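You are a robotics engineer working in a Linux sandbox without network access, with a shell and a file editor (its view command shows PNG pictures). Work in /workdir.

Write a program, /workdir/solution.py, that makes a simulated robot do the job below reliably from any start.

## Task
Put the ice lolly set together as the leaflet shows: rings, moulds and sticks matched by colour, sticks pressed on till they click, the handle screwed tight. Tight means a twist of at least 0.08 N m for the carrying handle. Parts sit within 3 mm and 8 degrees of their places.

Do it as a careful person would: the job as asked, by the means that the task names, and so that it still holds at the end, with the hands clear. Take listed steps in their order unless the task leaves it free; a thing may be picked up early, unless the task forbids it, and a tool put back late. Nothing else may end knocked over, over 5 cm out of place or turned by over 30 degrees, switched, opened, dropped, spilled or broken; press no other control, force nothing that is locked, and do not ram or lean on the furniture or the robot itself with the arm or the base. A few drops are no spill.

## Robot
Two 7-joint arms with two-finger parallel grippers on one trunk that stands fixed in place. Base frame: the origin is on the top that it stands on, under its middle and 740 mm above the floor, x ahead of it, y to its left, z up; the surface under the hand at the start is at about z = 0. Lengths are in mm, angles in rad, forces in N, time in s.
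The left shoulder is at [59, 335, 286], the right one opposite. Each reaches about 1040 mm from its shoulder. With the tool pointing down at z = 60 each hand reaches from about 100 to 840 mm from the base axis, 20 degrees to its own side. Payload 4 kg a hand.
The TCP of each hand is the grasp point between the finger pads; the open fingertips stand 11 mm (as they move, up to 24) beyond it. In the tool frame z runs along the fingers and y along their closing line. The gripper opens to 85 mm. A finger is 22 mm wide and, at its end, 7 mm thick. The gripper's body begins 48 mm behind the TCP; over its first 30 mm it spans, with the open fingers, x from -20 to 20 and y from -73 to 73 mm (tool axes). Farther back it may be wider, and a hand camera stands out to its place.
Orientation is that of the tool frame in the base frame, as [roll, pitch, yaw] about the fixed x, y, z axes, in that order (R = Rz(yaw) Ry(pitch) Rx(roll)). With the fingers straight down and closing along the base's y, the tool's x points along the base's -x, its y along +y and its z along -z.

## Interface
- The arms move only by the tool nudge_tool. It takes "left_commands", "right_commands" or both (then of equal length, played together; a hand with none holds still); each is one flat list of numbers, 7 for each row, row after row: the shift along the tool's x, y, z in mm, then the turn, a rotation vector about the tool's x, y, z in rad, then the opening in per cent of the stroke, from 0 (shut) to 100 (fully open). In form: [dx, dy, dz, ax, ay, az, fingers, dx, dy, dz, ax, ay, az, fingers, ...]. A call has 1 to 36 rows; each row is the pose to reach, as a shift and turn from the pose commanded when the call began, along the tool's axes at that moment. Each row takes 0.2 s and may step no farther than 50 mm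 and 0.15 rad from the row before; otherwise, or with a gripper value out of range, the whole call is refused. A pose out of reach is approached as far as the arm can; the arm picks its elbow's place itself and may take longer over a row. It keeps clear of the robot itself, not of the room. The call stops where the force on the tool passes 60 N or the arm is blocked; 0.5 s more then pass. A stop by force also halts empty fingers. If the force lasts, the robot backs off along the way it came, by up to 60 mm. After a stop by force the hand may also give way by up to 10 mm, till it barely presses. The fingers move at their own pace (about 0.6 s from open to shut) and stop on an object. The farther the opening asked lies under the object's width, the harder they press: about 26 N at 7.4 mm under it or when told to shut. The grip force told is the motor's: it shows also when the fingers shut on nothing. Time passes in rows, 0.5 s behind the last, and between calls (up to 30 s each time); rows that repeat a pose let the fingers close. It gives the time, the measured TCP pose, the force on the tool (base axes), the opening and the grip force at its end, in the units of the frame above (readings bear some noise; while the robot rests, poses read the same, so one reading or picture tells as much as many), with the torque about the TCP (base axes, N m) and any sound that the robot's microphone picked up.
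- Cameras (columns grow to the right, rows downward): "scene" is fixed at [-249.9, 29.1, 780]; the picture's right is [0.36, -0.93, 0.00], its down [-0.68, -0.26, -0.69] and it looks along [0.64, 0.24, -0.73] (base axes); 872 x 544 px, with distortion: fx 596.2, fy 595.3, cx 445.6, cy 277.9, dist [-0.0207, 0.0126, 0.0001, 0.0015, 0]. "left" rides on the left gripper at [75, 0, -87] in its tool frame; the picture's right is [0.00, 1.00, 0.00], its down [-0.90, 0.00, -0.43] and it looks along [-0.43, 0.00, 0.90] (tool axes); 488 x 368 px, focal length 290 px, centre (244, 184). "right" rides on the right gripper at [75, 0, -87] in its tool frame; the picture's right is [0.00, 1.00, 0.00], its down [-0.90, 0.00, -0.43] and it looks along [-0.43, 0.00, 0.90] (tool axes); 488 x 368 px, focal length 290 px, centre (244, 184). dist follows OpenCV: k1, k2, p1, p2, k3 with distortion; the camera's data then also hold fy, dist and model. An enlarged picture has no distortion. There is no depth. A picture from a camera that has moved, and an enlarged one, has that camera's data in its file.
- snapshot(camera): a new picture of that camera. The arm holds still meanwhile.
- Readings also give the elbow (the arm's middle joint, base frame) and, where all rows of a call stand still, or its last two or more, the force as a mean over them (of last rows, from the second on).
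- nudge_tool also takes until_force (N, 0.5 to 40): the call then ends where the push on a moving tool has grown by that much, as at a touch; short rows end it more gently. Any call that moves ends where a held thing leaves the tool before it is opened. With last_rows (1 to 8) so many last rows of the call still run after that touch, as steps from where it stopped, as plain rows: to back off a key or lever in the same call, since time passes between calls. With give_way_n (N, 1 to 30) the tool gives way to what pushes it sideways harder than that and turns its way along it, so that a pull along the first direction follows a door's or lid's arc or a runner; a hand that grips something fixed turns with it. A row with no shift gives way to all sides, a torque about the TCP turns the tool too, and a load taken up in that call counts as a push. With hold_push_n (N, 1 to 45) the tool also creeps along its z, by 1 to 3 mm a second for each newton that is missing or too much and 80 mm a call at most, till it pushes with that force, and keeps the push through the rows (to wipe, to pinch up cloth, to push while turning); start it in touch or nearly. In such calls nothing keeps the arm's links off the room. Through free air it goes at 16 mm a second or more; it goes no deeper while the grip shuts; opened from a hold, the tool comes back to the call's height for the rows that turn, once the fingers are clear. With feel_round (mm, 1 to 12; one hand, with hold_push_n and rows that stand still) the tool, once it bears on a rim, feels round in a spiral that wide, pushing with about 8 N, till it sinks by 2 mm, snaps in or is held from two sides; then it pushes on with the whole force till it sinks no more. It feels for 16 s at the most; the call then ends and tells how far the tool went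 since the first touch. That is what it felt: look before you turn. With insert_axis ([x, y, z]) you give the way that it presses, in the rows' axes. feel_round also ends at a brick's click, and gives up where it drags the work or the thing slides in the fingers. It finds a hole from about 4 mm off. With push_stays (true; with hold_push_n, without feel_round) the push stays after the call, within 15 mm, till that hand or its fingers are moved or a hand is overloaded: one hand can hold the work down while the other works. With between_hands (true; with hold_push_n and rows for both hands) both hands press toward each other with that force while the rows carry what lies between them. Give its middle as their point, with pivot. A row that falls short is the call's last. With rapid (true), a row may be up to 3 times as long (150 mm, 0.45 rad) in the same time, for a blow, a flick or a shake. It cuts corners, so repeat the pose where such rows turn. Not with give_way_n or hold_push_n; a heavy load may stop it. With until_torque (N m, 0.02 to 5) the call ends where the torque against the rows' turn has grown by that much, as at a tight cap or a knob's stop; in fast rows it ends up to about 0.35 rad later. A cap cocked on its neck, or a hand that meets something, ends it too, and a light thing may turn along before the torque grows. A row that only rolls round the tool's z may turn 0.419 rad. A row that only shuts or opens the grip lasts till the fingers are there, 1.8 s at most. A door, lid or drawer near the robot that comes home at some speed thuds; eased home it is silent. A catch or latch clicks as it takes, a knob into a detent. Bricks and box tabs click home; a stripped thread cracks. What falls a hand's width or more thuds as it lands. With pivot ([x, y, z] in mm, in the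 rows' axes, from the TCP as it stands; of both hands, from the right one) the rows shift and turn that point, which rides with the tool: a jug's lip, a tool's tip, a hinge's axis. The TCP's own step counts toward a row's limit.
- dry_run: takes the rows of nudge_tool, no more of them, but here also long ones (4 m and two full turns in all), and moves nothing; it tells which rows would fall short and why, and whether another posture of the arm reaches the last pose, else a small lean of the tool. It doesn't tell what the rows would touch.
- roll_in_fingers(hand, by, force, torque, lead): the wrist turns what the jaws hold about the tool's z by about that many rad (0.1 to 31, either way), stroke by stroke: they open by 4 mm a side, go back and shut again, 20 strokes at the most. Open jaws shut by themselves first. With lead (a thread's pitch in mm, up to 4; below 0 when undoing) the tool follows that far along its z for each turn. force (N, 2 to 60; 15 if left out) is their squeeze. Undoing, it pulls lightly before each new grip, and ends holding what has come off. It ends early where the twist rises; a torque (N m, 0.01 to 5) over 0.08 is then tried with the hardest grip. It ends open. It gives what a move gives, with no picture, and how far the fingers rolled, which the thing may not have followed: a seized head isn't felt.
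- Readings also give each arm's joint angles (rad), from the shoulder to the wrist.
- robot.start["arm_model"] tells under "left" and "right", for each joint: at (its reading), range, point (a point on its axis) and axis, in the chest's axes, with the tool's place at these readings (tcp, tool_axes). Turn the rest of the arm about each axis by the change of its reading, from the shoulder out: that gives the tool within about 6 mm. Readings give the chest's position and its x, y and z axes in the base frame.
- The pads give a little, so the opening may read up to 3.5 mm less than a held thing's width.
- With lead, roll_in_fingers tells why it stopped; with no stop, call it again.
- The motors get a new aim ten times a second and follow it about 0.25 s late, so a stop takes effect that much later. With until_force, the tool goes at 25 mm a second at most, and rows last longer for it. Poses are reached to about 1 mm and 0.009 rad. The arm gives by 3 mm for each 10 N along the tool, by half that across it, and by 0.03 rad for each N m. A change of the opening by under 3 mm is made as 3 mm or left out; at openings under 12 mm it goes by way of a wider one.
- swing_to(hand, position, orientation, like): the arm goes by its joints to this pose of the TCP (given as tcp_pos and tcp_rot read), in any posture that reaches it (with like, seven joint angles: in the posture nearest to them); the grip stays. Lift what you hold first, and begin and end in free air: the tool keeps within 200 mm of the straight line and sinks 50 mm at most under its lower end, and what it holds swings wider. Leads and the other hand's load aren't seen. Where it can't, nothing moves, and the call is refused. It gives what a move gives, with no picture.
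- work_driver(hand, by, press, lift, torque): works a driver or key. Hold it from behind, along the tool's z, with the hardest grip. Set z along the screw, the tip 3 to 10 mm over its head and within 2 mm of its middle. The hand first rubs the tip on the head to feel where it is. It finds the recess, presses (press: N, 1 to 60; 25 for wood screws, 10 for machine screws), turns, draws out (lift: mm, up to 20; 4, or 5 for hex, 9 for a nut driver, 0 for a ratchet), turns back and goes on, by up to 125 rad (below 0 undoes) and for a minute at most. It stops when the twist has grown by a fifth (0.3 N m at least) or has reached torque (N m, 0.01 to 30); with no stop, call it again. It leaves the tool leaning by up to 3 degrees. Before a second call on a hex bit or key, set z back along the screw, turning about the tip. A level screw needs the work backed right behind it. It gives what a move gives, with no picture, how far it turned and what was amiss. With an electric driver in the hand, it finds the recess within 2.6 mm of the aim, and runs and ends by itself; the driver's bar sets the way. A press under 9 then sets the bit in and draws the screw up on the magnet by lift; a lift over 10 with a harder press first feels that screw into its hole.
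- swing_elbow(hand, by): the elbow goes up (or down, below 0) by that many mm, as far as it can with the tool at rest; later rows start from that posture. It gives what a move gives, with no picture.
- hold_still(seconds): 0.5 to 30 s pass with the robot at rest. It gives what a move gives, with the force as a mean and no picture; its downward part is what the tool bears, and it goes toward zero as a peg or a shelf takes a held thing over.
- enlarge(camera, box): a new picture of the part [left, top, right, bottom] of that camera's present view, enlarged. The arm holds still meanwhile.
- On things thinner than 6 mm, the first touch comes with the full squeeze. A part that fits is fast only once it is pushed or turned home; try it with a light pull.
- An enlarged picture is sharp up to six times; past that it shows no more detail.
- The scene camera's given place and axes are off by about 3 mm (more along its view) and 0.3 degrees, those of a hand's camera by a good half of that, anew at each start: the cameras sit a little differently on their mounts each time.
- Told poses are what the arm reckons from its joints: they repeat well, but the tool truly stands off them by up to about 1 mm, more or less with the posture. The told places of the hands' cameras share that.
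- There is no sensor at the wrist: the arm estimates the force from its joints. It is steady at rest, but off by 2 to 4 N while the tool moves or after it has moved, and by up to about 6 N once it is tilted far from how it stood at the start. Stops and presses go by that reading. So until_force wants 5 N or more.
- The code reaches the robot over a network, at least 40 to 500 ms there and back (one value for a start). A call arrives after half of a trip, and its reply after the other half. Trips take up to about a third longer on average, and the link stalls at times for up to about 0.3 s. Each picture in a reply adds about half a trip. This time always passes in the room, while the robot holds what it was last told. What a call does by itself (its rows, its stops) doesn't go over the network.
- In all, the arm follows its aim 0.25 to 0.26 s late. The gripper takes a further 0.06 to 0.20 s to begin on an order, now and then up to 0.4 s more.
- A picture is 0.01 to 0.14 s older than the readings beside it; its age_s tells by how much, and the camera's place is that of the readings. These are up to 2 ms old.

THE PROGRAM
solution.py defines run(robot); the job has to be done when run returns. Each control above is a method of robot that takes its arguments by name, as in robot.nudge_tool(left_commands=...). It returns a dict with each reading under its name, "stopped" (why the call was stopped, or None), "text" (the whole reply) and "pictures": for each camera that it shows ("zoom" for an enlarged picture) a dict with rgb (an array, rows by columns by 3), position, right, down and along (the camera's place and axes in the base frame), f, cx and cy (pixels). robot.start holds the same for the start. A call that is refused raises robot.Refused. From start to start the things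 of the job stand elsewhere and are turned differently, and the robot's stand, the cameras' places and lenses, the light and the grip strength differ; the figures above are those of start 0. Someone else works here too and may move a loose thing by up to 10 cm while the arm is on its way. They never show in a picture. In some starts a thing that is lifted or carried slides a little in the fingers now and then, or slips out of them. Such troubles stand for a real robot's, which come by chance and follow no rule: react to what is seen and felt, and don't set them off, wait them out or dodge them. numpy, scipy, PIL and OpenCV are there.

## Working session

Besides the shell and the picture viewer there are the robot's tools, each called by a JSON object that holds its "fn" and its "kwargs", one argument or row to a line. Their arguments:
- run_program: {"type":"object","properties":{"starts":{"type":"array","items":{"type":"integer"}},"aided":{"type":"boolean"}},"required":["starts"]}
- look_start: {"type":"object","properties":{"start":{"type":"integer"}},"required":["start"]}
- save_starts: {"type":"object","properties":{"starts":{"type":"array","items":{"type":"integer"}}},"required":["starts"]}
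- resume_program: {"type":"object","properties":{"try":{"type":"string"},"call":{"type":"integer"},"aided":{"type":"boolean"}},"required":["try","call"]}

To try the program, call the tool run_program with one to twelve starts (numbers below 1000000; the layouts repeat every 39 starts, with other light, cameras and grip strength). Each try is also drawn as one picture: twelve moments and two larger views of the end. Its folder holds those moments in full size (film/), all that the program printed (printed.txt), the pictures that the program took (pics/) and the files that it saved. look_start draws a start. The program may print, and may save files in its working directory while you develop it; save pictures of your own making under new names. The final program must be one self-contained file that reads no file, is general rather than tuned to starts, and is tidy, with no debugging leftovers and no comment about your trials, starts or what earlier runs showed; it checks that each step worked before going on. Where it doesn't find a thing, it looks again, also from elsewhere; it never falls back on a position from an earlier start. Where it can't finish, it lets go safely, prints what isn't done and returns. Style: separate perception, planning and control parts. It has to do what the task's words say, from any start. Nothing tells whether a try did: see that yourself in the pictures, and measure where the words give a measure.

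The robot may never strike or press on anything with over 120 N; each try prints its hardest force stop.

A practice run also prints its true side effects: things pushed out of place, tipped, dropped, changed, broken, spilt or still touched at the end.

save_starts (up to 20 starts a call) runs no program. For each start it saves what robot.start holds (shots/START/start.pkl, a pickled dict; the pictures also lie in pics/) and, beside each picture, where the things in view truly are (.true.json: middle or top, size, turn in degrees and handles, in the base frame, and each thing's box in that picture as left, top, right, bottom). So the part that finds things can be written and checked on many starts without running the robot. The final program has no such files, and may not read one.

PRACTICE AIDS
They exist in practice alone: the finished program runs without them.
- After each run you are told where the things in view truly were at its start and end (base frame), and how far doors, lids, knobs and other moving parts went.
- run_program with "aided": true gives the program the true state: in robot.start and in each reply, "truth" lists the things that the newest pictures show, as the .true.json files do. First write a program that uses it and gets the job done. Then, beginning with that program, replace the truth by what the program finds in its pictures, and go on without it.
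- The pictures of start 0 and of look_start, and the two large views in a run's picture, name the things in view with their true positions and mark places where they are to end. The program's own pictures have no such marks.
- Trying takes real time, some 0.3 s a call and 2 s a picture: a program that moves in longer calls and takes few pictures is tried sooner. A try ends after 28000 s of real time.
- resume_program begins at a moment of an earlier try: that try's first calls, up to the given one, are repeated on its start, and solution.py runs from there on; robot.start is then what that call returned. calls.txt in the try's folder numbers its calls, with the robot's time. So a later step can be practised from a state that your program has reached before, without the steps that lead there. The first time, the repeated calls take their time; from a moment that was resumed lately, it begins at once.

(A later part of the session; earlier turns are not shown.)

```bash
cd /workdir && cat src/40_kin* src/50_route* src/52_holds*
```

```text
# ======================================================================================
# Planning: kinematics
# ======================================================================================

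class Kinematics:
    """One arm as the robot describes it; joint vectors may be stacked along a first axis."""

    SWIVELS = np.radians([0, 20, -20, 40, -40, 60, -60])          # of the elbow, from its highest place
    AWKWARDNESS = np.tile(1.5 * SWIVELS ** 2, 2)                  # of each of postures()

    def __init__(self, model, chest):
        self.reference = np.array(model["at"])
        self.limits = np.array(model["range"])
        self.limits[0] = np.clip(self.limits[0], -2.4, 2.4)       # the arm isn't to swing round behind the robot
        self.points = chest.apply(np.array(model["point"]))
        self.axes = unit(np.array(model["axis"]) @ chest.rot.T)
        axes = Rotation.from_matrix(np.array(model["tool_axes"]).T).as_matrix()
        self.tool = chest @ Pose(np.array(model["tcp"]), axes)
        tool, points, axes = self.chain(np.zeros((1, 7)))
        self.signs = np.sign(axes[0].sum(-1))
        self.roll_sign = np.sign(axes[0, 6] @ tool.rot[0, :, 2])
        self.upright_tool = tool.rot[0]
        self.shoulder = np.array([*points[0, 0, :2], points[0, 1, 2]])
        self.column = Turned(axial_pose(self.shoulder * (1, 1, 0)), COLUMN, None)
        self.upper, self.fore, self.wrist = np.diff([*points[0, 1::2, 2], tool.pos[0, 2]])

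    def chain(self, q):
        """The tool's poses, and a point and the direction of each joint's axis."""
        rot, shift = np.broadcast_to(np.eye(3), (len(q), 3, 3)), np.zeros((len(q), 3))
        points, axes = [], []
        for point, axis, angle in zip(self.points, self.axes, (q - self.reference).T):
            points.append(rot @ point + shift)
            axes.append(rot @ axis)
            rot = rot @ turn(axis, angle)
            shift = points[-1] - rot @ point
        return Pose(shift, rot) @ self.tool, np.stack(points, 1), np.stack(axes, 1)

    def forward(self, q):
        return self.chain(np.atleast_2d(q))[0][0]

    def room(self, q):
        """How far the tightest joint is from its stop; a straight elbow counts as a stop too."""
        room = np.minimum(q - self.limits[:, 0], self.limits[:, 1] - q)
        room[..., 3] = np.minimum(room[..., 3] + 0.08, (q[..., 3] - 0.25) * 0.8)
        return room.min(-1)

    def postures(self, tool):
        """Nearly exact joint solutions (N, M, 7) for tool poses (N), and which of them exist (N, M)."""
        reach = tool.pos - self.wrist * tool.rot[..., 2] - self.shoulder
        span = norm(reach)[:, None]
        bend = (span ** 2 - self.upper ** 2 - self.fore ** 2) / (2 * self.upper * self.fore)
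        along = unit(reach)[:, None]
        above = unit(UP - along * along[..., 2:])
        out = np.cos(self.SWIVELS)[:, None] * above + np.sin(self.SWIVELS)[:, None] * np.cross(along, above)
        lean = np.clip((span ** 2 + self.upper ** 2 - self.fore ** 2) / (2 * span * self.upper), -1, 1)[..., None]
        upper = lean * along + np.sqrt(1 - lean ** 2) * out
        a1, a2 = np.arctan2(upper[..., 1], upper[..., 0]), np.arccos(np.clip(upper[..., 2], -1, 1))
        rot = turn(UP, a1) @ turn(Y, a2)
        fore = np.einsum("nmji,nmj->nmi", rot, reach[:, None] - self.upper * upper)
        a3 = np.arctan2(fore[..., 1], fore[..., 0])
        a4 = np.broadcast_to(np.arccos(np.clip(bend, -1, 1)), a3.shape)
        rest = np.swapaxes(rot @ turn(UP, a3) @ turn(Y, a4), -1, -2) @ (tool.rot @ self.upright_tool.T)[:, None]
        a5, a6 = np.arctan2(rest[..., 1, 2], rest[..., 0, 2]), np.arccos(np.clip(rest[..., 2, 2], -1, 1))
        a7 = np.arctan2(rest[..., 2, 1], -rest[..., 2, 0])
        over = np.abs(a3) > np.pi / 2             # the upper arm leans back, past the upright
        a1, a2, a3 = a1 + np.pi * over, np.where(over, -a2, a2), a3 + np.pi * over
        q = np.concatenate([np.stack([a1, a2, a3, a4, *wrist], -1)
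                            for wrist in ((a5, a6, a7), (a5 + np.pi, -a6, a7 + np.pi))], 1)
        q = wrap(q * self.signs)
        return q, (np.abs(bend) < 1) & (self.room(q) > 0)

    def solve(self, tool, q, rounds=8):
        """Joints for a tool pose by least motion from q, or None where they don't get there."""
        q = np.array(q, float)
        for _ in range(rounds):
            now, points, axes = self.chain(q[None])
            error = np.concatenate([(tool.pos - now.pos[0]) / 300, to_rotvec(tool.rot @ now.rot[0].T)])
            if norm(error) < 1e-3:
                return q
            jacobian = np.hstack([np.cross(axes[0], now.pos - points[0]) / 300, axes[0]]).T
            step = jacobian.T @ np.linalg.solve(jacobian @ jacobian.T + 1e-4 * np.eye(6), error)
            q += step * min(1, 0.4 / np.abs(step).max())
        return None

    def balls(self, q):
        """Spheres that fill the upper arm (five), the forearm (five) and, roughly, the hand (three)."""
        tool, points, _ = self.chain(q)
        t = np.linspace(0.2, 1, 5)[:, None]
        shoulder, elbow, wrist = (points[:, i, None] for i in (1, 3, 5))
        centres = [shoulder + t * (elbow - shoulder), elbow + t * (wrist - elbow),
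                   tool.apply(np.array([(0, 0, -215), (25, 0, -125), (0, 0, -35)]))]
        return np.concatenate(centres, 1), np.array([62.0] * 5 + [56, 52, 50, 50, 54] + [52, 80, 65])

    def alike(self, q, other):
        """Whether two postures are much the same; joints whose axes are in line may make up for each other."""
        centres, apart = self.balls(np.array([q, other]))[0], np.abs(q - other)
        return apart.max() < 0.25 or (apart[5] < 0.25 and norm(centres[0] - centres[1]).max() < 40)

    def body(self, q):
        """The arm in one posture, as a solid."""
        centres, radii = self.balls(q[None])
        return Balls(centres[0], radii)


# ======================================================================================
# Planning: room for an arm, and routes through it
# ======================================================================================

class Space:
    """Where one arm may go among solids and beside the other arm. Joint vectors are stacked along a first axis."""

    MARGIN = 25.0                                                 # kept on a route, where its ends allow
    LEVERS = np.array([700, 700, 450, 550, 350, 350, 110])        # the farthest anything moves for each rad

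    def __init__(self, kinematics, solids, other_arm):
        self.kinematics, self.solids, self.other_arm = kinematics, solids, other_arm
        self.beside_column = [solid for solid in solids if solid is not kinematics.column]

    def link_gaps(self, q):
        """The least gap of the arm's links to the solids, of the hand to its own upper arm, and between the arms."""
        centres, radii = self.kinematics.balls(q)
        own = norm(centres[:, -3:, None] - centres[:, None, :5]) - radii[-3:, None] - radii[:5]
        return np.min([gaps(self.beside_column, centres[:, :-3], radii[:-3], far=60).min(-1), own.min((1, 2)),
                       gaps([self.other_arm], centres, radii, far=60).min(-1)], 0)

    def arm_gaps(self, q, balls):
        """The least gap of the whole arm, whose hand and load fill these balls."""
        centres, radii = balls
        hand = gaps(self.solids, self.kinematics.chain(q)[0].apply(centres), radii, far=self.MARGIN + 5).min(-1)
        return np.minimum(hand, self.link_gaps(q) - 5)

    def posture_costs(self, q):
        """What joint vectors cost for being near a joint's stop or near the solids; infinite if too near."""
        room, gap = self.kinematics.room(q), self.link_gaps(q)
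        costs = 3 * ramp(room, 0.45, 0.05) ** 2 + 3 * ramp(gap, 60, 15) ** 2
        return np.where((room > 0.07) & (gap > 15), costs, np.inf)

    def best_postures(self, tools, before, laden=False):
        """For each row of tool poses (N, K) the posture that serves them all best: cost and joints (N, K, 7).

        The arm comes from the joints before (N, 7); with a load it isn't to swing far."""
        count, along = tools.pos.shape[:2]
        q, exists = self.kinematics.postures(Pose(tools.pos.reshape(-1, 3), tools.rot.reshape(-1, 3, 3)))
        q, exists = q.reshape(count, along, -1, 7), exists.reshape(count, along, -1)
        costs = np.full(exists.shape, np.inf)
        steady = np.broadcast_to((exists.all(1) & (np.ptp(q, axis=1).max(-1) < 1.2))[:, None], exists.shape)
        costs[steady] = self.posture_costs(q[steady])
        swing = np.abs(q[:, 0] - before[:, None])
        costs = costs.max(1) + self.kinematics.AWKWARDNESS + 0.12 * swing.max(-1)
        costs += laden * np.maximum(swing[..., :6].max(-1) - 1.2, 0)
        best = costs.argmin(1)
        return costs[np.arange(count), best], q[np.arange(count), :, best]

    def raised(self, q):
        """Postures that have the tool straight above where it is at q."""
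        tool, found = self.kinematics.forward(q), []
        for height in (50, 120, 220):
            q = self.kinematics.solve(tool.shifted(height * UP), q)
            if q is None:
                break
            found.append(q)
        return found

    def scattered(self, near, count, rng):
        """Random postures: some round those given, some between them, some anywhere high over the table."""
        one, other = rng.choice(near, (2, count))
        between = one + rng.random((count, 7)) * (other - one)
        places = self.kinematics.shoulder * (0, 0.6, 0) + rng.uniform((150, -350, 280), (550, 350, 520), (count, 3))
        axes = frame_about(unit(rng.normal(0, 0.35, (count, 3)) - UP)) @ turn(UP, rng.uniform(0, 2 * np.pi, count))
        q, exists = self.kinematics.postures(Pose(places, axes))
        anywhere = q[np.arange(count), (rng.random(exists.shape) * exists).argmax(1)]
        return np.vstack([one, between, anywhere]) + rng.normal(0, 0.25, (3 * count, 7))

    def route(self, start, goal, balls, rng):
        """Postures from start to goal between which the joints may swing evenly, or None."""
        ends, halfway = np.array([start, goal]), (start + goal) / 2
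        end_gaps = self.arm_gaps(ends, balls)
        near = np.array([halfway, *self.raised(start), *self.raised(goal), *self.raised(halfway)])
        for margin, count in ((self.MARGIN, 0), (self.MARGIN, 25), (0.8 * self.MARGIN, 60), (0.5 * self.MARGIN, 120)):

            def is_clear(q):
                away = np.abs(q[:, None] - ends) @ self.LEVERS
                return self.arm_gaps(q, balls) > np.minimum(margin, (np.minimum(end_gaps - 3, 10) + 0.05 * away).min(-1))

            nodes = np.vstack([near, self.scattered(near, count, rng)]) if count else near
            path = self.shortest(np.vstack([ends, nodes[(self.kinematics.room(nodes) > 0.05) & is_clear(nodes)]]), is_clear)
            if path is not None:
                return path
        return None

    def shortest(self, nodes, is_clear):
        """The shortest clear path from the first node to the second; a swing is checked only once it is wanted."""
        steps = np.abs(nodes[:, None] - nodes)
        lengths, checked = steps.max(-1) + steps @ self.LEVERS / 1000 + 0.3, set()
        for _ in range(500):
            before, path = dijkstra(lengths, indices=1, return_predecessors=True)[1], [0]
            if before[0] < 0:
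                break
            while path[-1] != 1:
                path.append(before[path[-1]])
            for a, b in set(zip(path, path[1:])) - checked:
                along = np.linspace(nodes[a], nodes[b], int(steps[a, b] @ self.LEVERS / 16) + 5)
                if not (is_clear(along[2::4]).all() and is_clear(along).all()):
                    lengths[a, b] = lengths[b, a] = 0
                    break
                checked.add((a, b))
            else:
                return nodes[path]
        return None


# ======================================================================================
# Planning: ways to hold a part, and to get at it
# ======================================================================================

STANDOFF = 110.0                  # a straight way in or out is this long
PUSHER_GAP = 16.0                 # the shut fingers' middle comes down this far behind a part
# The straight stretches that the fingers may take a part by: from, to.
SHANKS = {"mould": [(62, 78)], "stick": [(59, 93), (4, 48)], "handle": [(111, 127), (34, 105), (0, 16)]}


@dataclass(eq=False)
class Hold:
    tool: Pose                    # in the part's frame
    slant: float                  # of the fingers to the part; 0 is straight from its top
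    width: int
    cost: float
    firm: bool                    # whether the shank held stays outside when the part is seated


def make_hold(kind, shank, height, slant, depth):
    """The fingers round a shank, with the part's axis at this height depth mm beyond the TCP; None if that fails."""
    profile = PROFILES[kind]
    width = round(2 * float(profile.radius_at(np.mean(shank))))
    tool = Pose(height * UP, turn(Y, np.pi + slant)).backed(depth)
    x, _, z = tool.local(np.outer(np.arange(*shank), UP)).T
    bite = np.minimum(11 - np.abs(x), np.minimum(fingertip(width) - z, z + 12))
    centres, radii = gripper_balls(width + 4)
    swept = np.vstack([tool.backed(by).apply(centres) for by in (-1, 6, 15, 30)])
    if bite.max() < 4 or gaps([Turned(ORIGIN, profile)], swept, np.tile(radii, 4)).min() < 0.5:
        return None
    return Hold(tool, slant, width, 2 * ramp(bite.max(), 10, 3) ** 2 + ramp((bite > 0).sum(), 16, 6), shank[0] > 30)


@cache
def axial_holds(kind):
    """The hold straight from the top, which presses and screws."""
    return [make_hold(kind, SHANKS[kind][0], {"mould": 74, "stick": 84.5, "handle": 129}[kind], 0.0, 0)]


@cache
def all_holds(kind):
    holds = list(axial_holds(kind))
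    for shank, slant, depth in itertools.product(SHANKS[kind], np.radians(range(15, 151, 15)), (6, 12, 16, 20)):
        for height in np.linspace(shank[0] + 8, shank[1] - 8, 1 + (shank[1] - shank[0]) // 20):
            holds += [make_hold(kind, shank, height, side * slant, depth) for side in (1, -1)]
    return [hold for hold in holds if hold]


def ways_out(part, solids):
    """The directions in which a part comes away, the freest first; none where something lies on it."""
    ways = unit([UP, *(UP + lean * heading(angle) for lean in (0.3, 0.8) for angle in np.arange(8) * np.pi / 4)])
    lifts = np.array([3, 6, 10, 16, 25, 40, 60, 85, STANDOFF])
    gap = gaps(solids, part.skin() + (ways[:, None] * lifts[:, None])[:, :, None], far=8).min(-1)
    room = gaps(solids, part.middle + STANDOFF * ways, far=90)
    merit = gap.mean(-1) + 0.04 * room + 6 * ways[:, 2]
    return [ways[k] for k in np.argsort(-merit) if gap[k].min() > -2]


def crowding(tools, moves, width, solids):
    """What tool poses (N) cost for how near the gripper comes to the solids when it shifts by moves (..., 3)."""
    centres, radii = gripper_balls(width)
    wanted = np.interp(centres[:, 2], (-130, -30, 10), (22, 10, 6))
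    grazing = 2 * UP              # the fingertips may come down to what a part lies on
    gap = gaps(solids, tools.apply(centres)[:, None] + (moves + grazing)[..., None, :], radii, far=wanted.max())
    share = (gap / wanted).min((1, 2), initial=1)
    return np.where(share > 0.22, 6 * (1 - share) ** 2, np.inf)


@dataclass(eq=False)
class Access:
    """How an arm gets at a part in one pose: the bare hand comes and goes along the fingers, the part along way."""
    hand: str
    part: Thing
    hold: Hold
    tool: Pose
    opening: float
    way: np.ndarray
    backed: np.ndarray            # the joints at the far end of either way
    lifted: np.ndarray
    cost: float

    def tool_at(self, part):
        """The tool's pose for the same hold on the part, when that is found to lie a little differently."""
        spin = rotation_onto(self.part.axis, part.axis)
        return Pose(part.pose.pos + spin @ (self.tool.pos - self.part.pose.pos), spin @ self.tool.rot)


def free_tools(part, holds, way, solids, sift):
    """The spins of holds of one width that leave the gripper room: the holds' indices, tools, openings, costs.

    With sift, only the most promising of the holds that slant alike is followed up at each spin."""
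    width, steps = holds[0].width, np.array([0, 12, 30, 60, STANDOFF])[:, None]
    spins = np.radians(np.arange(0, 360, 15 if part.axis[2] > 0.8 else 7.5))
    tools = part.pose @ Pose(np.zeros((len(spins), 3)), turn(UP, spins)) @ Pose(
        np.array([[hold.tool.pos] for hold in holds]), np.array([[hold.tool.rot] for hold in holds]))
    downward = tools.rot[..., 2, 2] < -0.1
    promise = np.full(downward.shape, np.inf)
    promise[downward] = crowding(tools[downward], 0 * UP, width + 7, solids)
    if sift:
        promise += [[hold.cost] for hold in holds]
        slants = np.array([hold.slant for hold in holds])
        for alike in slants == np.unique(slants)[:, None]:
            promise[alike[:, None] & (promise > promise[alike].min(0))] = np.inf
    index, spin = np.nonzero(np.isfinite(promise))
    tools = tools[index, spin]
    carrying = crowding(tools, steps * way, width, solids)
    costs, openings = np.full(len(index), np.inf), np.zeros(len(index))
    for opening, narrowness in ((width + 20, 0), (width + 12, 0.6), (width + 7, 1.8)):
        rest = np.flatnonzero(costs > carrying + narrowness)
        bare = crowding(tools[rest], -steps * tools.rot[rest, None, :, 2], opening, solids)
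        tried = np.maximum(carrying[rest], bare) + narrowness
        openings[rest[tried < costs[rest]]] = opening
        costs[rest] = np.minimum(costs[rest], tried)
    costs += 0.8 * np.arccos(np.clip(-tools.rot[:, 2, 2], -1, 1)) ** 2
    free = np.isfinite(costs)
    return index[free], tools[free], openings[free], costs[free]


@dataclass(eq=False)
class Shove:
    """The shut fingers come down behind a part that they can't take, and push it away."""
    hand: str
    part: Thing
    tool: Pose
    by: np.ndarray
    backed: np.ndarray            # the joints at the far end of the way in
    cost: float


def free_run(part, way, solids):
    """How far a part can slide along a level way without coming up against something, up to 60 mm."""
    runs = np.arange(0, 71, 5)
    gap = gaps(solids, part.skin() + 2 * UP + (runs[:, None] * way)[:, None], far=1).min(-1)
    return runs[gap < min(gap[0], 0) - 1].min(initial=70) - 10


def pushers(part, way, run, solids):
    """Tool poses behind a part from which the shut fingers have room to push it so far along a way, and their costs."""
    skin = part.skin() - part.middle
    in_line = skin[np.abs(skin @ np.cross(UP, way)) < 14]
    tip = part.middle + ((in_line @ way).min() - PUSHER_GAP) * way + skin[:, 2].min() * UP
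    leans = [ORIGIN.rot, *(turn(heading(k * np.pi / 3), lean) for lean in (0.3, 0.7) for k in range(6))]
    poses = [(tip + lift * UP, lean @ pointing_down(k * np.pi / 4)) for lift in (3, 11) for lean in leans for k in range(8)]
    tools = Pose(*map(np.array, zip(*poses))).backed(fingertip(0))
    back = -np.array([0, 12, 30, 60, STANDOFF])[:, None] * tools.rot[:, None, :, 2]
    push = np.linspace(0, run + PUSHER_GAP, 7)[:, None] * way
    costs = np.max([crowding(tools, back, 0, [*solids, *part.solids]), crowding(tools, push, 0, solids),
                    crowding(tools, push[-1] + back, 0, solids)], 0)
    costs += 0.8 * np.arccos(np.clip(-tools.rot[:, 2, 2], -1, 1)) ** 2 + 0.1 * (tools.backed(-fingertip(0)).pos - tip)[:, 2]
    return tools[np.isfinite(costs)], costs[np.isfinite(costs)]
```

```bash
cd /workdir && cat src/54_plan* src/60_arm*
```

```text
# ======================================================================================
# Planning: what to move next, and how
# ======================================================================================

# How the fingers may slant to a part at most when it is put into its seat.
SEATING_SLANT = {"mould": np.radians(65), "stick": np.radians(80), "handle": np.radians(65)}
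# The tilts from the upright at which a part comes to rest on the table, the handier first.
RESTING_TILTS = {"mould": np.radians([0, 86.5]), "stick": np.radians([72.6, 110.5]), "handle": np.radians([87.1])}
DETOUR = 3.5                      # what it costs to set a part down on its way
# The joints of an idle arm: folded, with the hand high and away from the work.
PARKED = {hand: np.array([pan, -0.25, 0, 1.65, 0, 1.7, 0]) for hand, pan in zip(HANDS, (-0.85, 0.85))}


@dataclass(eq=False)
class Transfer:
    """A part is taken, and put into a seat or, with none, on the table."""
    take: Access
    put: Access | None            # none once it has been given up
    seat: Seat | None
    cost: float


def other_hand(hand):
    return HANDS[1 - HANDS.index(hand)]


def cheapest(options):
    return min(filter(None, options), key=lambda option: option.cost, default=None)


def effort(takes):
    """What the easiest of these takes costs, with the detour that an unfirm hold entails."""
    return min((take.cost + DETOUR * (not take.hold.firm) for take in takes), default=50.0)


def seating_cost(hold):
    """What a hold costs for slanting, and more where the camera looks along the part and so can't tell how it sits."""
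    return abs(hold.slant) + 3.0 * (0.2 < hold.slant < 1.2)


def resting(part, place, tilt, yaw):
    """The part at rest on the table, its middle over a place and its axis at this tilt from the upright."""
    axis = np.cos(tilt) * UP + np.sin(tilt) * heading(yaw)
    heights, radii = PROFILES[part.kind].corners.T
    foot = place - part.length / 2 * axis * (1, 1, 0) + (radii * np.sin(tilt) - heights * np.cos(tilt)).max() * UP
    return part.placed(axial_pose(foot, axis))


class Planner:
    """Plans in a scene, for arms that tell their kinematics and joints; one works while the other is parked."""

    def __init__(self, scene, arms):
        self.scene, self.arms, self.rng = scene, arms, np.random.default_rng(0)
        self.shunned = []         # hands and tool poses with which something went wrong
        self.halves = None        # the stand's two halves, in the order in which they are filled

    def space(self, hand, solids):
        other = self.arms[other_hand(hand)]
        return Space(self.arms[hand].kinematics, solids, other.kinematics.body(PARKED[other.hand]))

    def posture(self, hand, tool):
        """The best joints for a tool pose in free air, or None."""
        space = self.space(hand, self.scene.solids())
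        costs, joints = space.best_postures(tool[None, None], self.arms[hand].joints[None])
        return joints[0, 0] if np.isfinite(costs[0]) else None

    def route(self, hand, goal, balls):
        arm, other = self.arms[hand], self.arms[other_hand(hand)]
        space = Space(arm.kinematics, self.scene.solids(), other.kinematics.body(other.joints))
        return space.route(arm.joints, goal, balls, self.rng)

    def shun(self, access):
        self.shunned.append((access.hand, access.tool))

    def aversion(self, hand, tools):
        """What tool poses cost for being like those with which this hand has failed."""
        return sum(3 * ramp(norm(tools.pos - tool.pos), 40, 15) * ramp(norm(norm(tools.rot - tool.rot)), 1.0, 0.2)
                   for failed, tool in self.shunned if failed == hand)

    def ways(self, part, solids):
        return [UP] if holder_of(part, self.scene.fixtures.values()) else ways_out(part, solids)

    def accesses(self, part, way, origins, solids, laden):
        """The best access to a part that comes or goes this way, with each hand and hold that has one.

        origins has, for the hands and holds in question, the joints that the arm comes from."""
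        found = {}
        for width in sorted({hold.width for _, hold in origins}):
            holds = list({hold: None for _, hold in origins if hold.width == width})
            index, tools, openings, costs = free_tools(part, holds, way, solids, sift=not laden)
            ends = Pose(np.stack([tools.pos, tools.backed(STANDOFF).pos, tools.pos + STANDOFF * way], 1),
                        np.repeat(tools.rot[:, None], 3, 1))
            for hand in HANDS:
                if mine := [k for k, which in enumerate(index) if (hand, holds[which]) in origins]:
                    before = np.array([origins[hand, holds[which]] for which in index[mine]])
                    totals, joints = self.space(hand, solids).best_postures(ends[mine], before, laden)
                    totals += costs[mine] + self.aversion(hand, tools[mine])
                    for n in sorted(np.flatnonzero(np.isfinite(totals)), key=lambda n: -totals[n]):
                        k, hold = mine[n], holds[index[mine[n]]]
                        found[hand, hold] = Access(hand, part, hold, tools[k], openings[k], way, *joints[n, 1:], totals[n])
        return found

    def takes(self, part, holds, solids):
        """The best ways to take a part, one for each hand, width and slant; their cost includes the hold's."""
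        takes, origins = [], {(hand, hold): self.arms[hand].joints for hand in HANDS for hold in holds}
        for way in self.ways(part, solids)[:4]:
            takes += [replace(access, cost=access.cost + access.hold.cost)
                      for access in self.accesses(part, way, origins, solids, laden=False).values()]
            if len(holds) == 1 or any(take.cost < 5 for take in takes):
                break
        return list({(take.hand, take.hold.width, take.hold.slant): take
                     for take in sorted(takes, key=lambda take: -take.cost)}.values())

    def transfer(self, takes, goal, solids, seat=None):
        """The cheapest transfer that begins with one of these takes and leaves the part as the goal stands."""
        puts = self.accesses(goal, UP, {(take.hand, take.hold): take.lifted for take in takes}, solids, laden=True)
        return cheapest(Transfer(take, put, seat, take.cost + put.cost + bool(seat) * seating_cost(take.hold))
                        for take in takes if (put := puts.get((take.hand, take.hold))))

    def into_seat(self, takes, seat, solids):
        firm = [take for take in takes if abs(take.hold.slant) < SEATING_SLANT[seat.kind] and take.hold.firm]
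        return self.transfer(firm, self.scene.seated(seat), solids, seat)

    def rests(self, part, solids):
        """Poses in which a part may be set down, at a few spots of bare table, the handiest first."""
        places = self.scene.bare
        room = gaps([solid for solid in solids if solid is not TABLE], places + 30 * UP, far=130)
        reach = np.min([np.abs(norm((places - arm.kinematics.shoulder)[:, :2]) - 430) for arm in self.arms.values()], 0)
        merit = room - 0.2 * reach - 0.12 * norm(places - self.scene.stand.pose.pos) - 0.05 * norm(places - part.middle)
        spots = []
        for place in places[[k for k in np.argsort(-merit) if room[k] > 75]]:
            if len(spots) < 3 and all(norm(place - spot) > 160 for spot in spots):
                spots.append(place)
        return [resting(part, spot, tilt, yaw) for tilt in RESTING_TILTS[part.kind] for spot in spots
                for yaw in np.arange(8 if tilt else 1) * np.pi / 4]

    def aside(self, takes, seats, solids, beat=np.inf):
        """The best transfer to the table from where the part goes on into one of the seats, if it costs under beat."""
        best = None
        floor = min((take.cost for take in takes), default=np.inf) + DETOUR
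        for rest in self.rests(takes[0].part, solids) if floor < beat else ():
            first = self.transfer(takes, rest, solids)
            if first and first.cost + DETOUR < beat:
                onward = self.takes(rest, (axial_holds if rest.axis[2] > 0.9 else all_holds)(rest.kind), solids)
                then = cheapest(self.into_seat(onward, seat, solids) for seat in seats)
                cost = first.cost + DETOUR + (then.cost if then else 3 * DETOUR + effort(onward))
                if cost < beat:
                    best, beat = replace(first, cost=cost), cost
                if beat < floor + 4:
                    break
        return best

    def seats_for(self, part, seats=SEATS):
        occupants = self.scene.occupants()
        return [seat for seat in seats if (seat.kind, seat.colour) == (part.kind, part.colour) and seat not in occupants]

    def out_of_the_way(self, part):
        solids = self.scene.solids(part)
        return self.aside(self.takes(part, all_holds(part.kind), solids), self.seats_for(part), solids)

    def filling(self, seats):
        """The best transfer towards filling one of these seats: straight in if that is easy enough."""
        wanted = {part: mine for part in self.scene.loose() if (mine := self.seats_for(part, seats))}
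        solids, best = {part: self.scene.solids(part) for part in wanted}, None
        for holds in (axial_holds, all_holds):
            takes = {part: self.takes(part, holds(part.kind), solids[part]) for part in wanted}
            best = cheapest(self.into_seat(takes[part], seat, solids[part]) for part in wanted for seat in wanted[part])
            if best and best.cost < 4:
                return best
        for part in sorted(wanted, key=lambda part: effort(takes[part])):
            best = self.aside(takes[part], wanted[part], solids[part], best.cost - 1 if best else np.inf) or best
        return best or self.unblocking(wanted)

    def unblocking(self, parts):
        """A transfer that takes away a loose part which keeps the hands from one of these."""
        for part, other in itertools.product(parts, self.scene.loose()):
            if other is not part and norm(other.middle - part.middle) < 140:
                before, after = (self.effort_for(part, self.scene.solids(part, *gone)) for gone in ((), (other,)))
                if after < before - 3 and (transfer := self.out_of_the_way(other)):
                    return transfer
        return None

    def effort_for(self, part, solids):
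        return effort(self.takes(part, all_holds(part.kind), solids))

    def rescue(self):
        """A transfer that takes a stick or the handle away from where the moulds, once seated, would shut it in."""
        moulds = solids_of(self.scene.seated(seat) for seat in SEATS if seat.kind == "mould")
        for part in self.scene.loose():
            near = gaps(moulds, part.skin(), far=60).min() < 50
            if part.kind != "mould" and near and not holder_of(part, self.scene.fixtures.values()):
                now, later = (self.effort_for(part, self.scene.solids(part) + more) for more in ([], moulds))
                if later > max(now + 2, 4.5) and (transfer := self.out_of_the_way(part)):
                    return transfer
        return None

    def steps(self):
        """The seats in the leaflet's steps: three neighbouring moulds, the other three, their sticks, the handle."""
        if self.halves is None:
            rings, leaflet = sockets("mould", self.scene.stand), self.scene.fixtures["leaflet"].pose.pos
            self.halves = sorted([(2, 1, 0), (5, 4, 3)], key=lambda half: norm(rings[half[1]] - leaflet))
        return [*([Seat(kind, ring) for ring in half] for kind in ("mould", "stick") for half in self.halves),
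                [Seat("handle")]]

    def next_transfer(self, skipping):
        """What to move next. With skipping, a later step is begun where nothing more can be done for an earlier one."""
        occupants = self.scene.occupants()
        if not occupants and (transfer := self.rescue()):
            return transfer
        for step in self.steps():
            ready = [seat for seat in step if seat.kind != "stick" or Seat("mould", seat.index) in occupants]
            if transfer := self.filling(ready):
                return transfer
            if not skipping and any(seat not in occupants for seat in step):
                break
        return None

    def shoves(self, part, solids):
        """The best push on a part in each direction that has one."""
        for way in heading(np.arctan2(part.axis[1], part.axis[0]) + np.arange(12) * np.pi / 6):
            if (run := free_run(part, way, solids)) < 15:
                continue
            tools, costs = pushers(part, way, run, solids)
            by, options = (run + PUSHER_GAP) * way, []
            ends = Pose(np.stack([tools.backed(STANDOFF).pos, tools.pos, tools.pos + by], 1),
                        np.repeat(tools.rot[:, None], 3, 1))
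            for hand in HANDS if len(costs) else ():
                totals, joints = self.space(hand, solids).best_postures(ends, self.arms[hand].joints[None])
                totals += costs + self.aversion(hand, tools)
                if np.isfinite(totals[best := totals.argmin()]):
                    options.append(Shove(hand, part, tools[best], by, joints[best, 0], totals[best]))
            if options:
                yield cheapest(options)

    def next_shove(self):
        """The push that best frees a part of the present step; one towards the stand leads away from the table's edge."""
        occupants, options = self.scene.occupants(), []
        seats = next((step for step in self.steps() if any(seat not in occupants for seat in step)), [])
        for part in self.scene.loose():
            if self.seats_for(part, seats) and not holder_of(part, self.scene.fixtures.values()):
                solids, inwards = self.scene.solids(part), unit(self.scene.stand.pose.pos - part.middle)
                for shove in self.shoves(part, solids):
                    pushed = part.placed(part.pose.shifted(shove.by - PUSHER_GAP * unit(shove.by)))
                    cost = shove.cost + self.effort_for(pushed, solids) - 0.02 * shove.by @ inwards
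                    options.append(replace(shove, cost=cost))
        return cheapest(options)

    def onward(self, transfer, held):
        """The transfer, planned anew for the part as it now sits in the fingers; else any way to set it down."""
        tool = held.pose.inverse()
        hold = replace(transfer.take.hold, tool=tool, slant=angle_between(-tool.rot[:, 2], UP))
        takes = [replace(transfer.take, hold=hold, lifted=self.arms[transfer.take.hand].joints, cost=0.0)]
        solids, planned = self.scene.solids(), None
        if transfer.seat in self.seats_for(held):
            planned = self.into_seat(takes, transfer.seat, solids)
        elif transfer.put and not transfer.seat:
            planned = self.transfer(takes, transfer.put.part, solids)
        return planned or self.aside(takes, self.seats_for(held), solids)

    def from_the_top(self, part):
        """The best access for pressing or screwing a seated part."""
        return cheapest(self.takes(part, axial_holds(part.kind), self.scene.solids(part)))

    def free_roll(self, hand, balls, part):
        """How far a hand round a part may roll back and forth from where it is."""
        arm, rolls = self.arms[hand], np.arange(-45, 46) * 0.1
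        q = np.tile(arm.joints, (len(rolls), 1))
        q[:, 6] += rolls * arm.kinematics.roll_sign
        blocked = self.space(hand, self.scene.solids(part)).arm_gaps(q, balls) < 3
        back, forth = (side * np.abs(rolls[blocked & (side * rolls > 0)]).min(initial=9) for side in (-1, 1))
        free = rolls[(back < rolls) & (rolls < forth) & (np.abs(q[:, 6]) < 1.55)]
        return (free[0], free[-1]) if len(free) > 5 else (-0.3, 0.3)


# ======================================================================================
# Control: the arms
# ======================================================================================

class Arm:
    """One arm's controls and newest readings. It keeps count of the pose last commanded."""

    def __init__(self, rig, hand):
        self.rig, self.hand = rig, hand
        self.kinematics = Kinematics(rig.robot.start["arm_model"][hand], rig.chest)
        self.commanded = self.pose
        self.opening = min(self.width, STROKE)
        self.held = None          # the part in the fingers, in the tool frame

    def read(self, name):
        return np.array(self.rig.readings[f"{self.hand}_{name}"], float)

    @property
    def pose(self):
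        return Pose(self.read("tcp_pos"), Rotation.from_euler("xyz", self.read("tcp_rot")).as_matrix())

    @property
    def joints(self):
        return self.read("joint angles")

    @property
    def width(self):
        return float(self.read("grip_width"))

    @property
    def twist(self):
        """The torque against a turn about the tool's z."""
        return -float(self.read("moment") @ self.pose.rot[:, 2])

    def rolled_from(self, start):
        """How far the tool has turned about its z since this pose, up to three quarters of a turn."""
        return wrap(to_rotvec(start.rot.T @ self.pose.rot)[2] - np.pi / 2) + np.pi / 2

    def balls(self):
        """The spheres that fill the hand and what it holds, in the tool frame."""
        centres, radii = gripper_balls(round(min(self.width, STROKE)))
        skin = self.held.skin() if self.held else np.zeros((0, 3))
        return np.vstack([centres, skin]), np.concatenate([radii, np.full(len(skin), 2.0)])

    def aim_for(self, goal):
        """The pose to command, in free air, for the tool to come to a goal as truly as it stands off now."""
        return goal @ self.pose.inverse() @ self.commanded

    def rows_to(self, goal, step, spin_step=0.14):
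        """Rows (shift and turn) for a straight move from the commanded pose."""
        change = self.commanded.inverse() @ goal
        spin = to_rotvec(change.rot)
        count = int(max(norm(change.pos) / step, norm(spin) / spin_step)) + 1
        return np.arange(1, count + 1)[:, None] / count * np.concatenate([change.pos, spin])

    def commands(self, rows):
        fingers = np.full((len(rows), 1), 100 * self.opening / STROKE)
        return {f"{self.hand}_commands": np.hstack([rows, fingers]).round(5).ravel().tolist()}

    def play(self, rows, **options):
        """Runs rows in one call; returns why the call stopped early, or None."""
        start = self.commanded
        stopped = self.rig.call("nudge_tool", **self.commands(rows), **options)["stopped"]
        self.commanded = start @ Pose(rows[-1, :3], from_rotvec(rows[-1, 3:]))
        way = unit(self.commanded.pos - start.pos)
        if stopped and "on the row's line" in stopped:
            rot = self.pose.rot if norm(rows[-1, 3:]) > 0.01 else start.rot
            self.commanded = Pose(start.pos + way * (way @ (self.pose.pos - start.pos)), rot)
        elif stopped or "hold_push_n" in options:
            self.commanded = self.pose
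        return stopped

    def glide(self, goal, step=40.0, **options):
        """Straight to a pose, step mm in each fifth of a second; returns why it stopped early, or None."""
        while True:
            rows = self.rows_to(goal, step)
            stopped = self.play(rows[:36], **options)
            if stopped or len(rows) <= 36:
                return stopped

    def can_glide(self, goal):
        reply = self.rig.robot.dry_run(**self.commands(self.rows_to(goal, 40.0)[:36]))
        return "fall short" not in reply["text"]

    def roll(self, by):
        """Turns the tool about its own z."""
        count = int(abs(by) / 0.4) + 1
        return self.play(np.outer(np.arange(1, count + 1) / count, [0, 0, 0, 0, 0, by]))

    def swing(self, goal, joints):
        """By the joints to a pose, in the posture given; returns why it stopped early, or None."""
        orientation = Rotation.from_matrix(goal.rot).as_euler("xyz")
        try:
            stopped = self.rig.call("swing_to", hand=self.hand, position=goal.pos.tolist(),
                                    orientation=orientation.tolist(), like=joints.tolist())["stopped"]
        except self.rig.robot.Refused as refusal:
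            return f"refused: {refusal}"
        self.commanded = self.pose if stopped else goal
        return stopped

    def set_fingers(self, width):
        self.opening = float(np.clip(width, 0, STROKE))
        self.play(np.zeros((1, 6)))


class Rig:
    """The robot as a whole: its two arms and the newest readings."""

    def __init__(self, robot):
        self.robot, self.readings, self.sounds = robot, dict(robot.start), []
        self.chest = Pose(np.array(robot.start["chest position"]), np.array(robot.start["chest axes"]).T)
        self.arms = {hand: Arm(self, hand) for hand in HANDS}

    def call(self, control, **arguments):
        reply = getattr(self.robot, control)(**arguments)
        self.readings.update(reply)
        if reply.get("heard"):
            self.sounds.append(str(reply["heard"]))
        return reply

    def heard(self, *words):
        return any(word in sound for sound in self.sounds for word in words)
```

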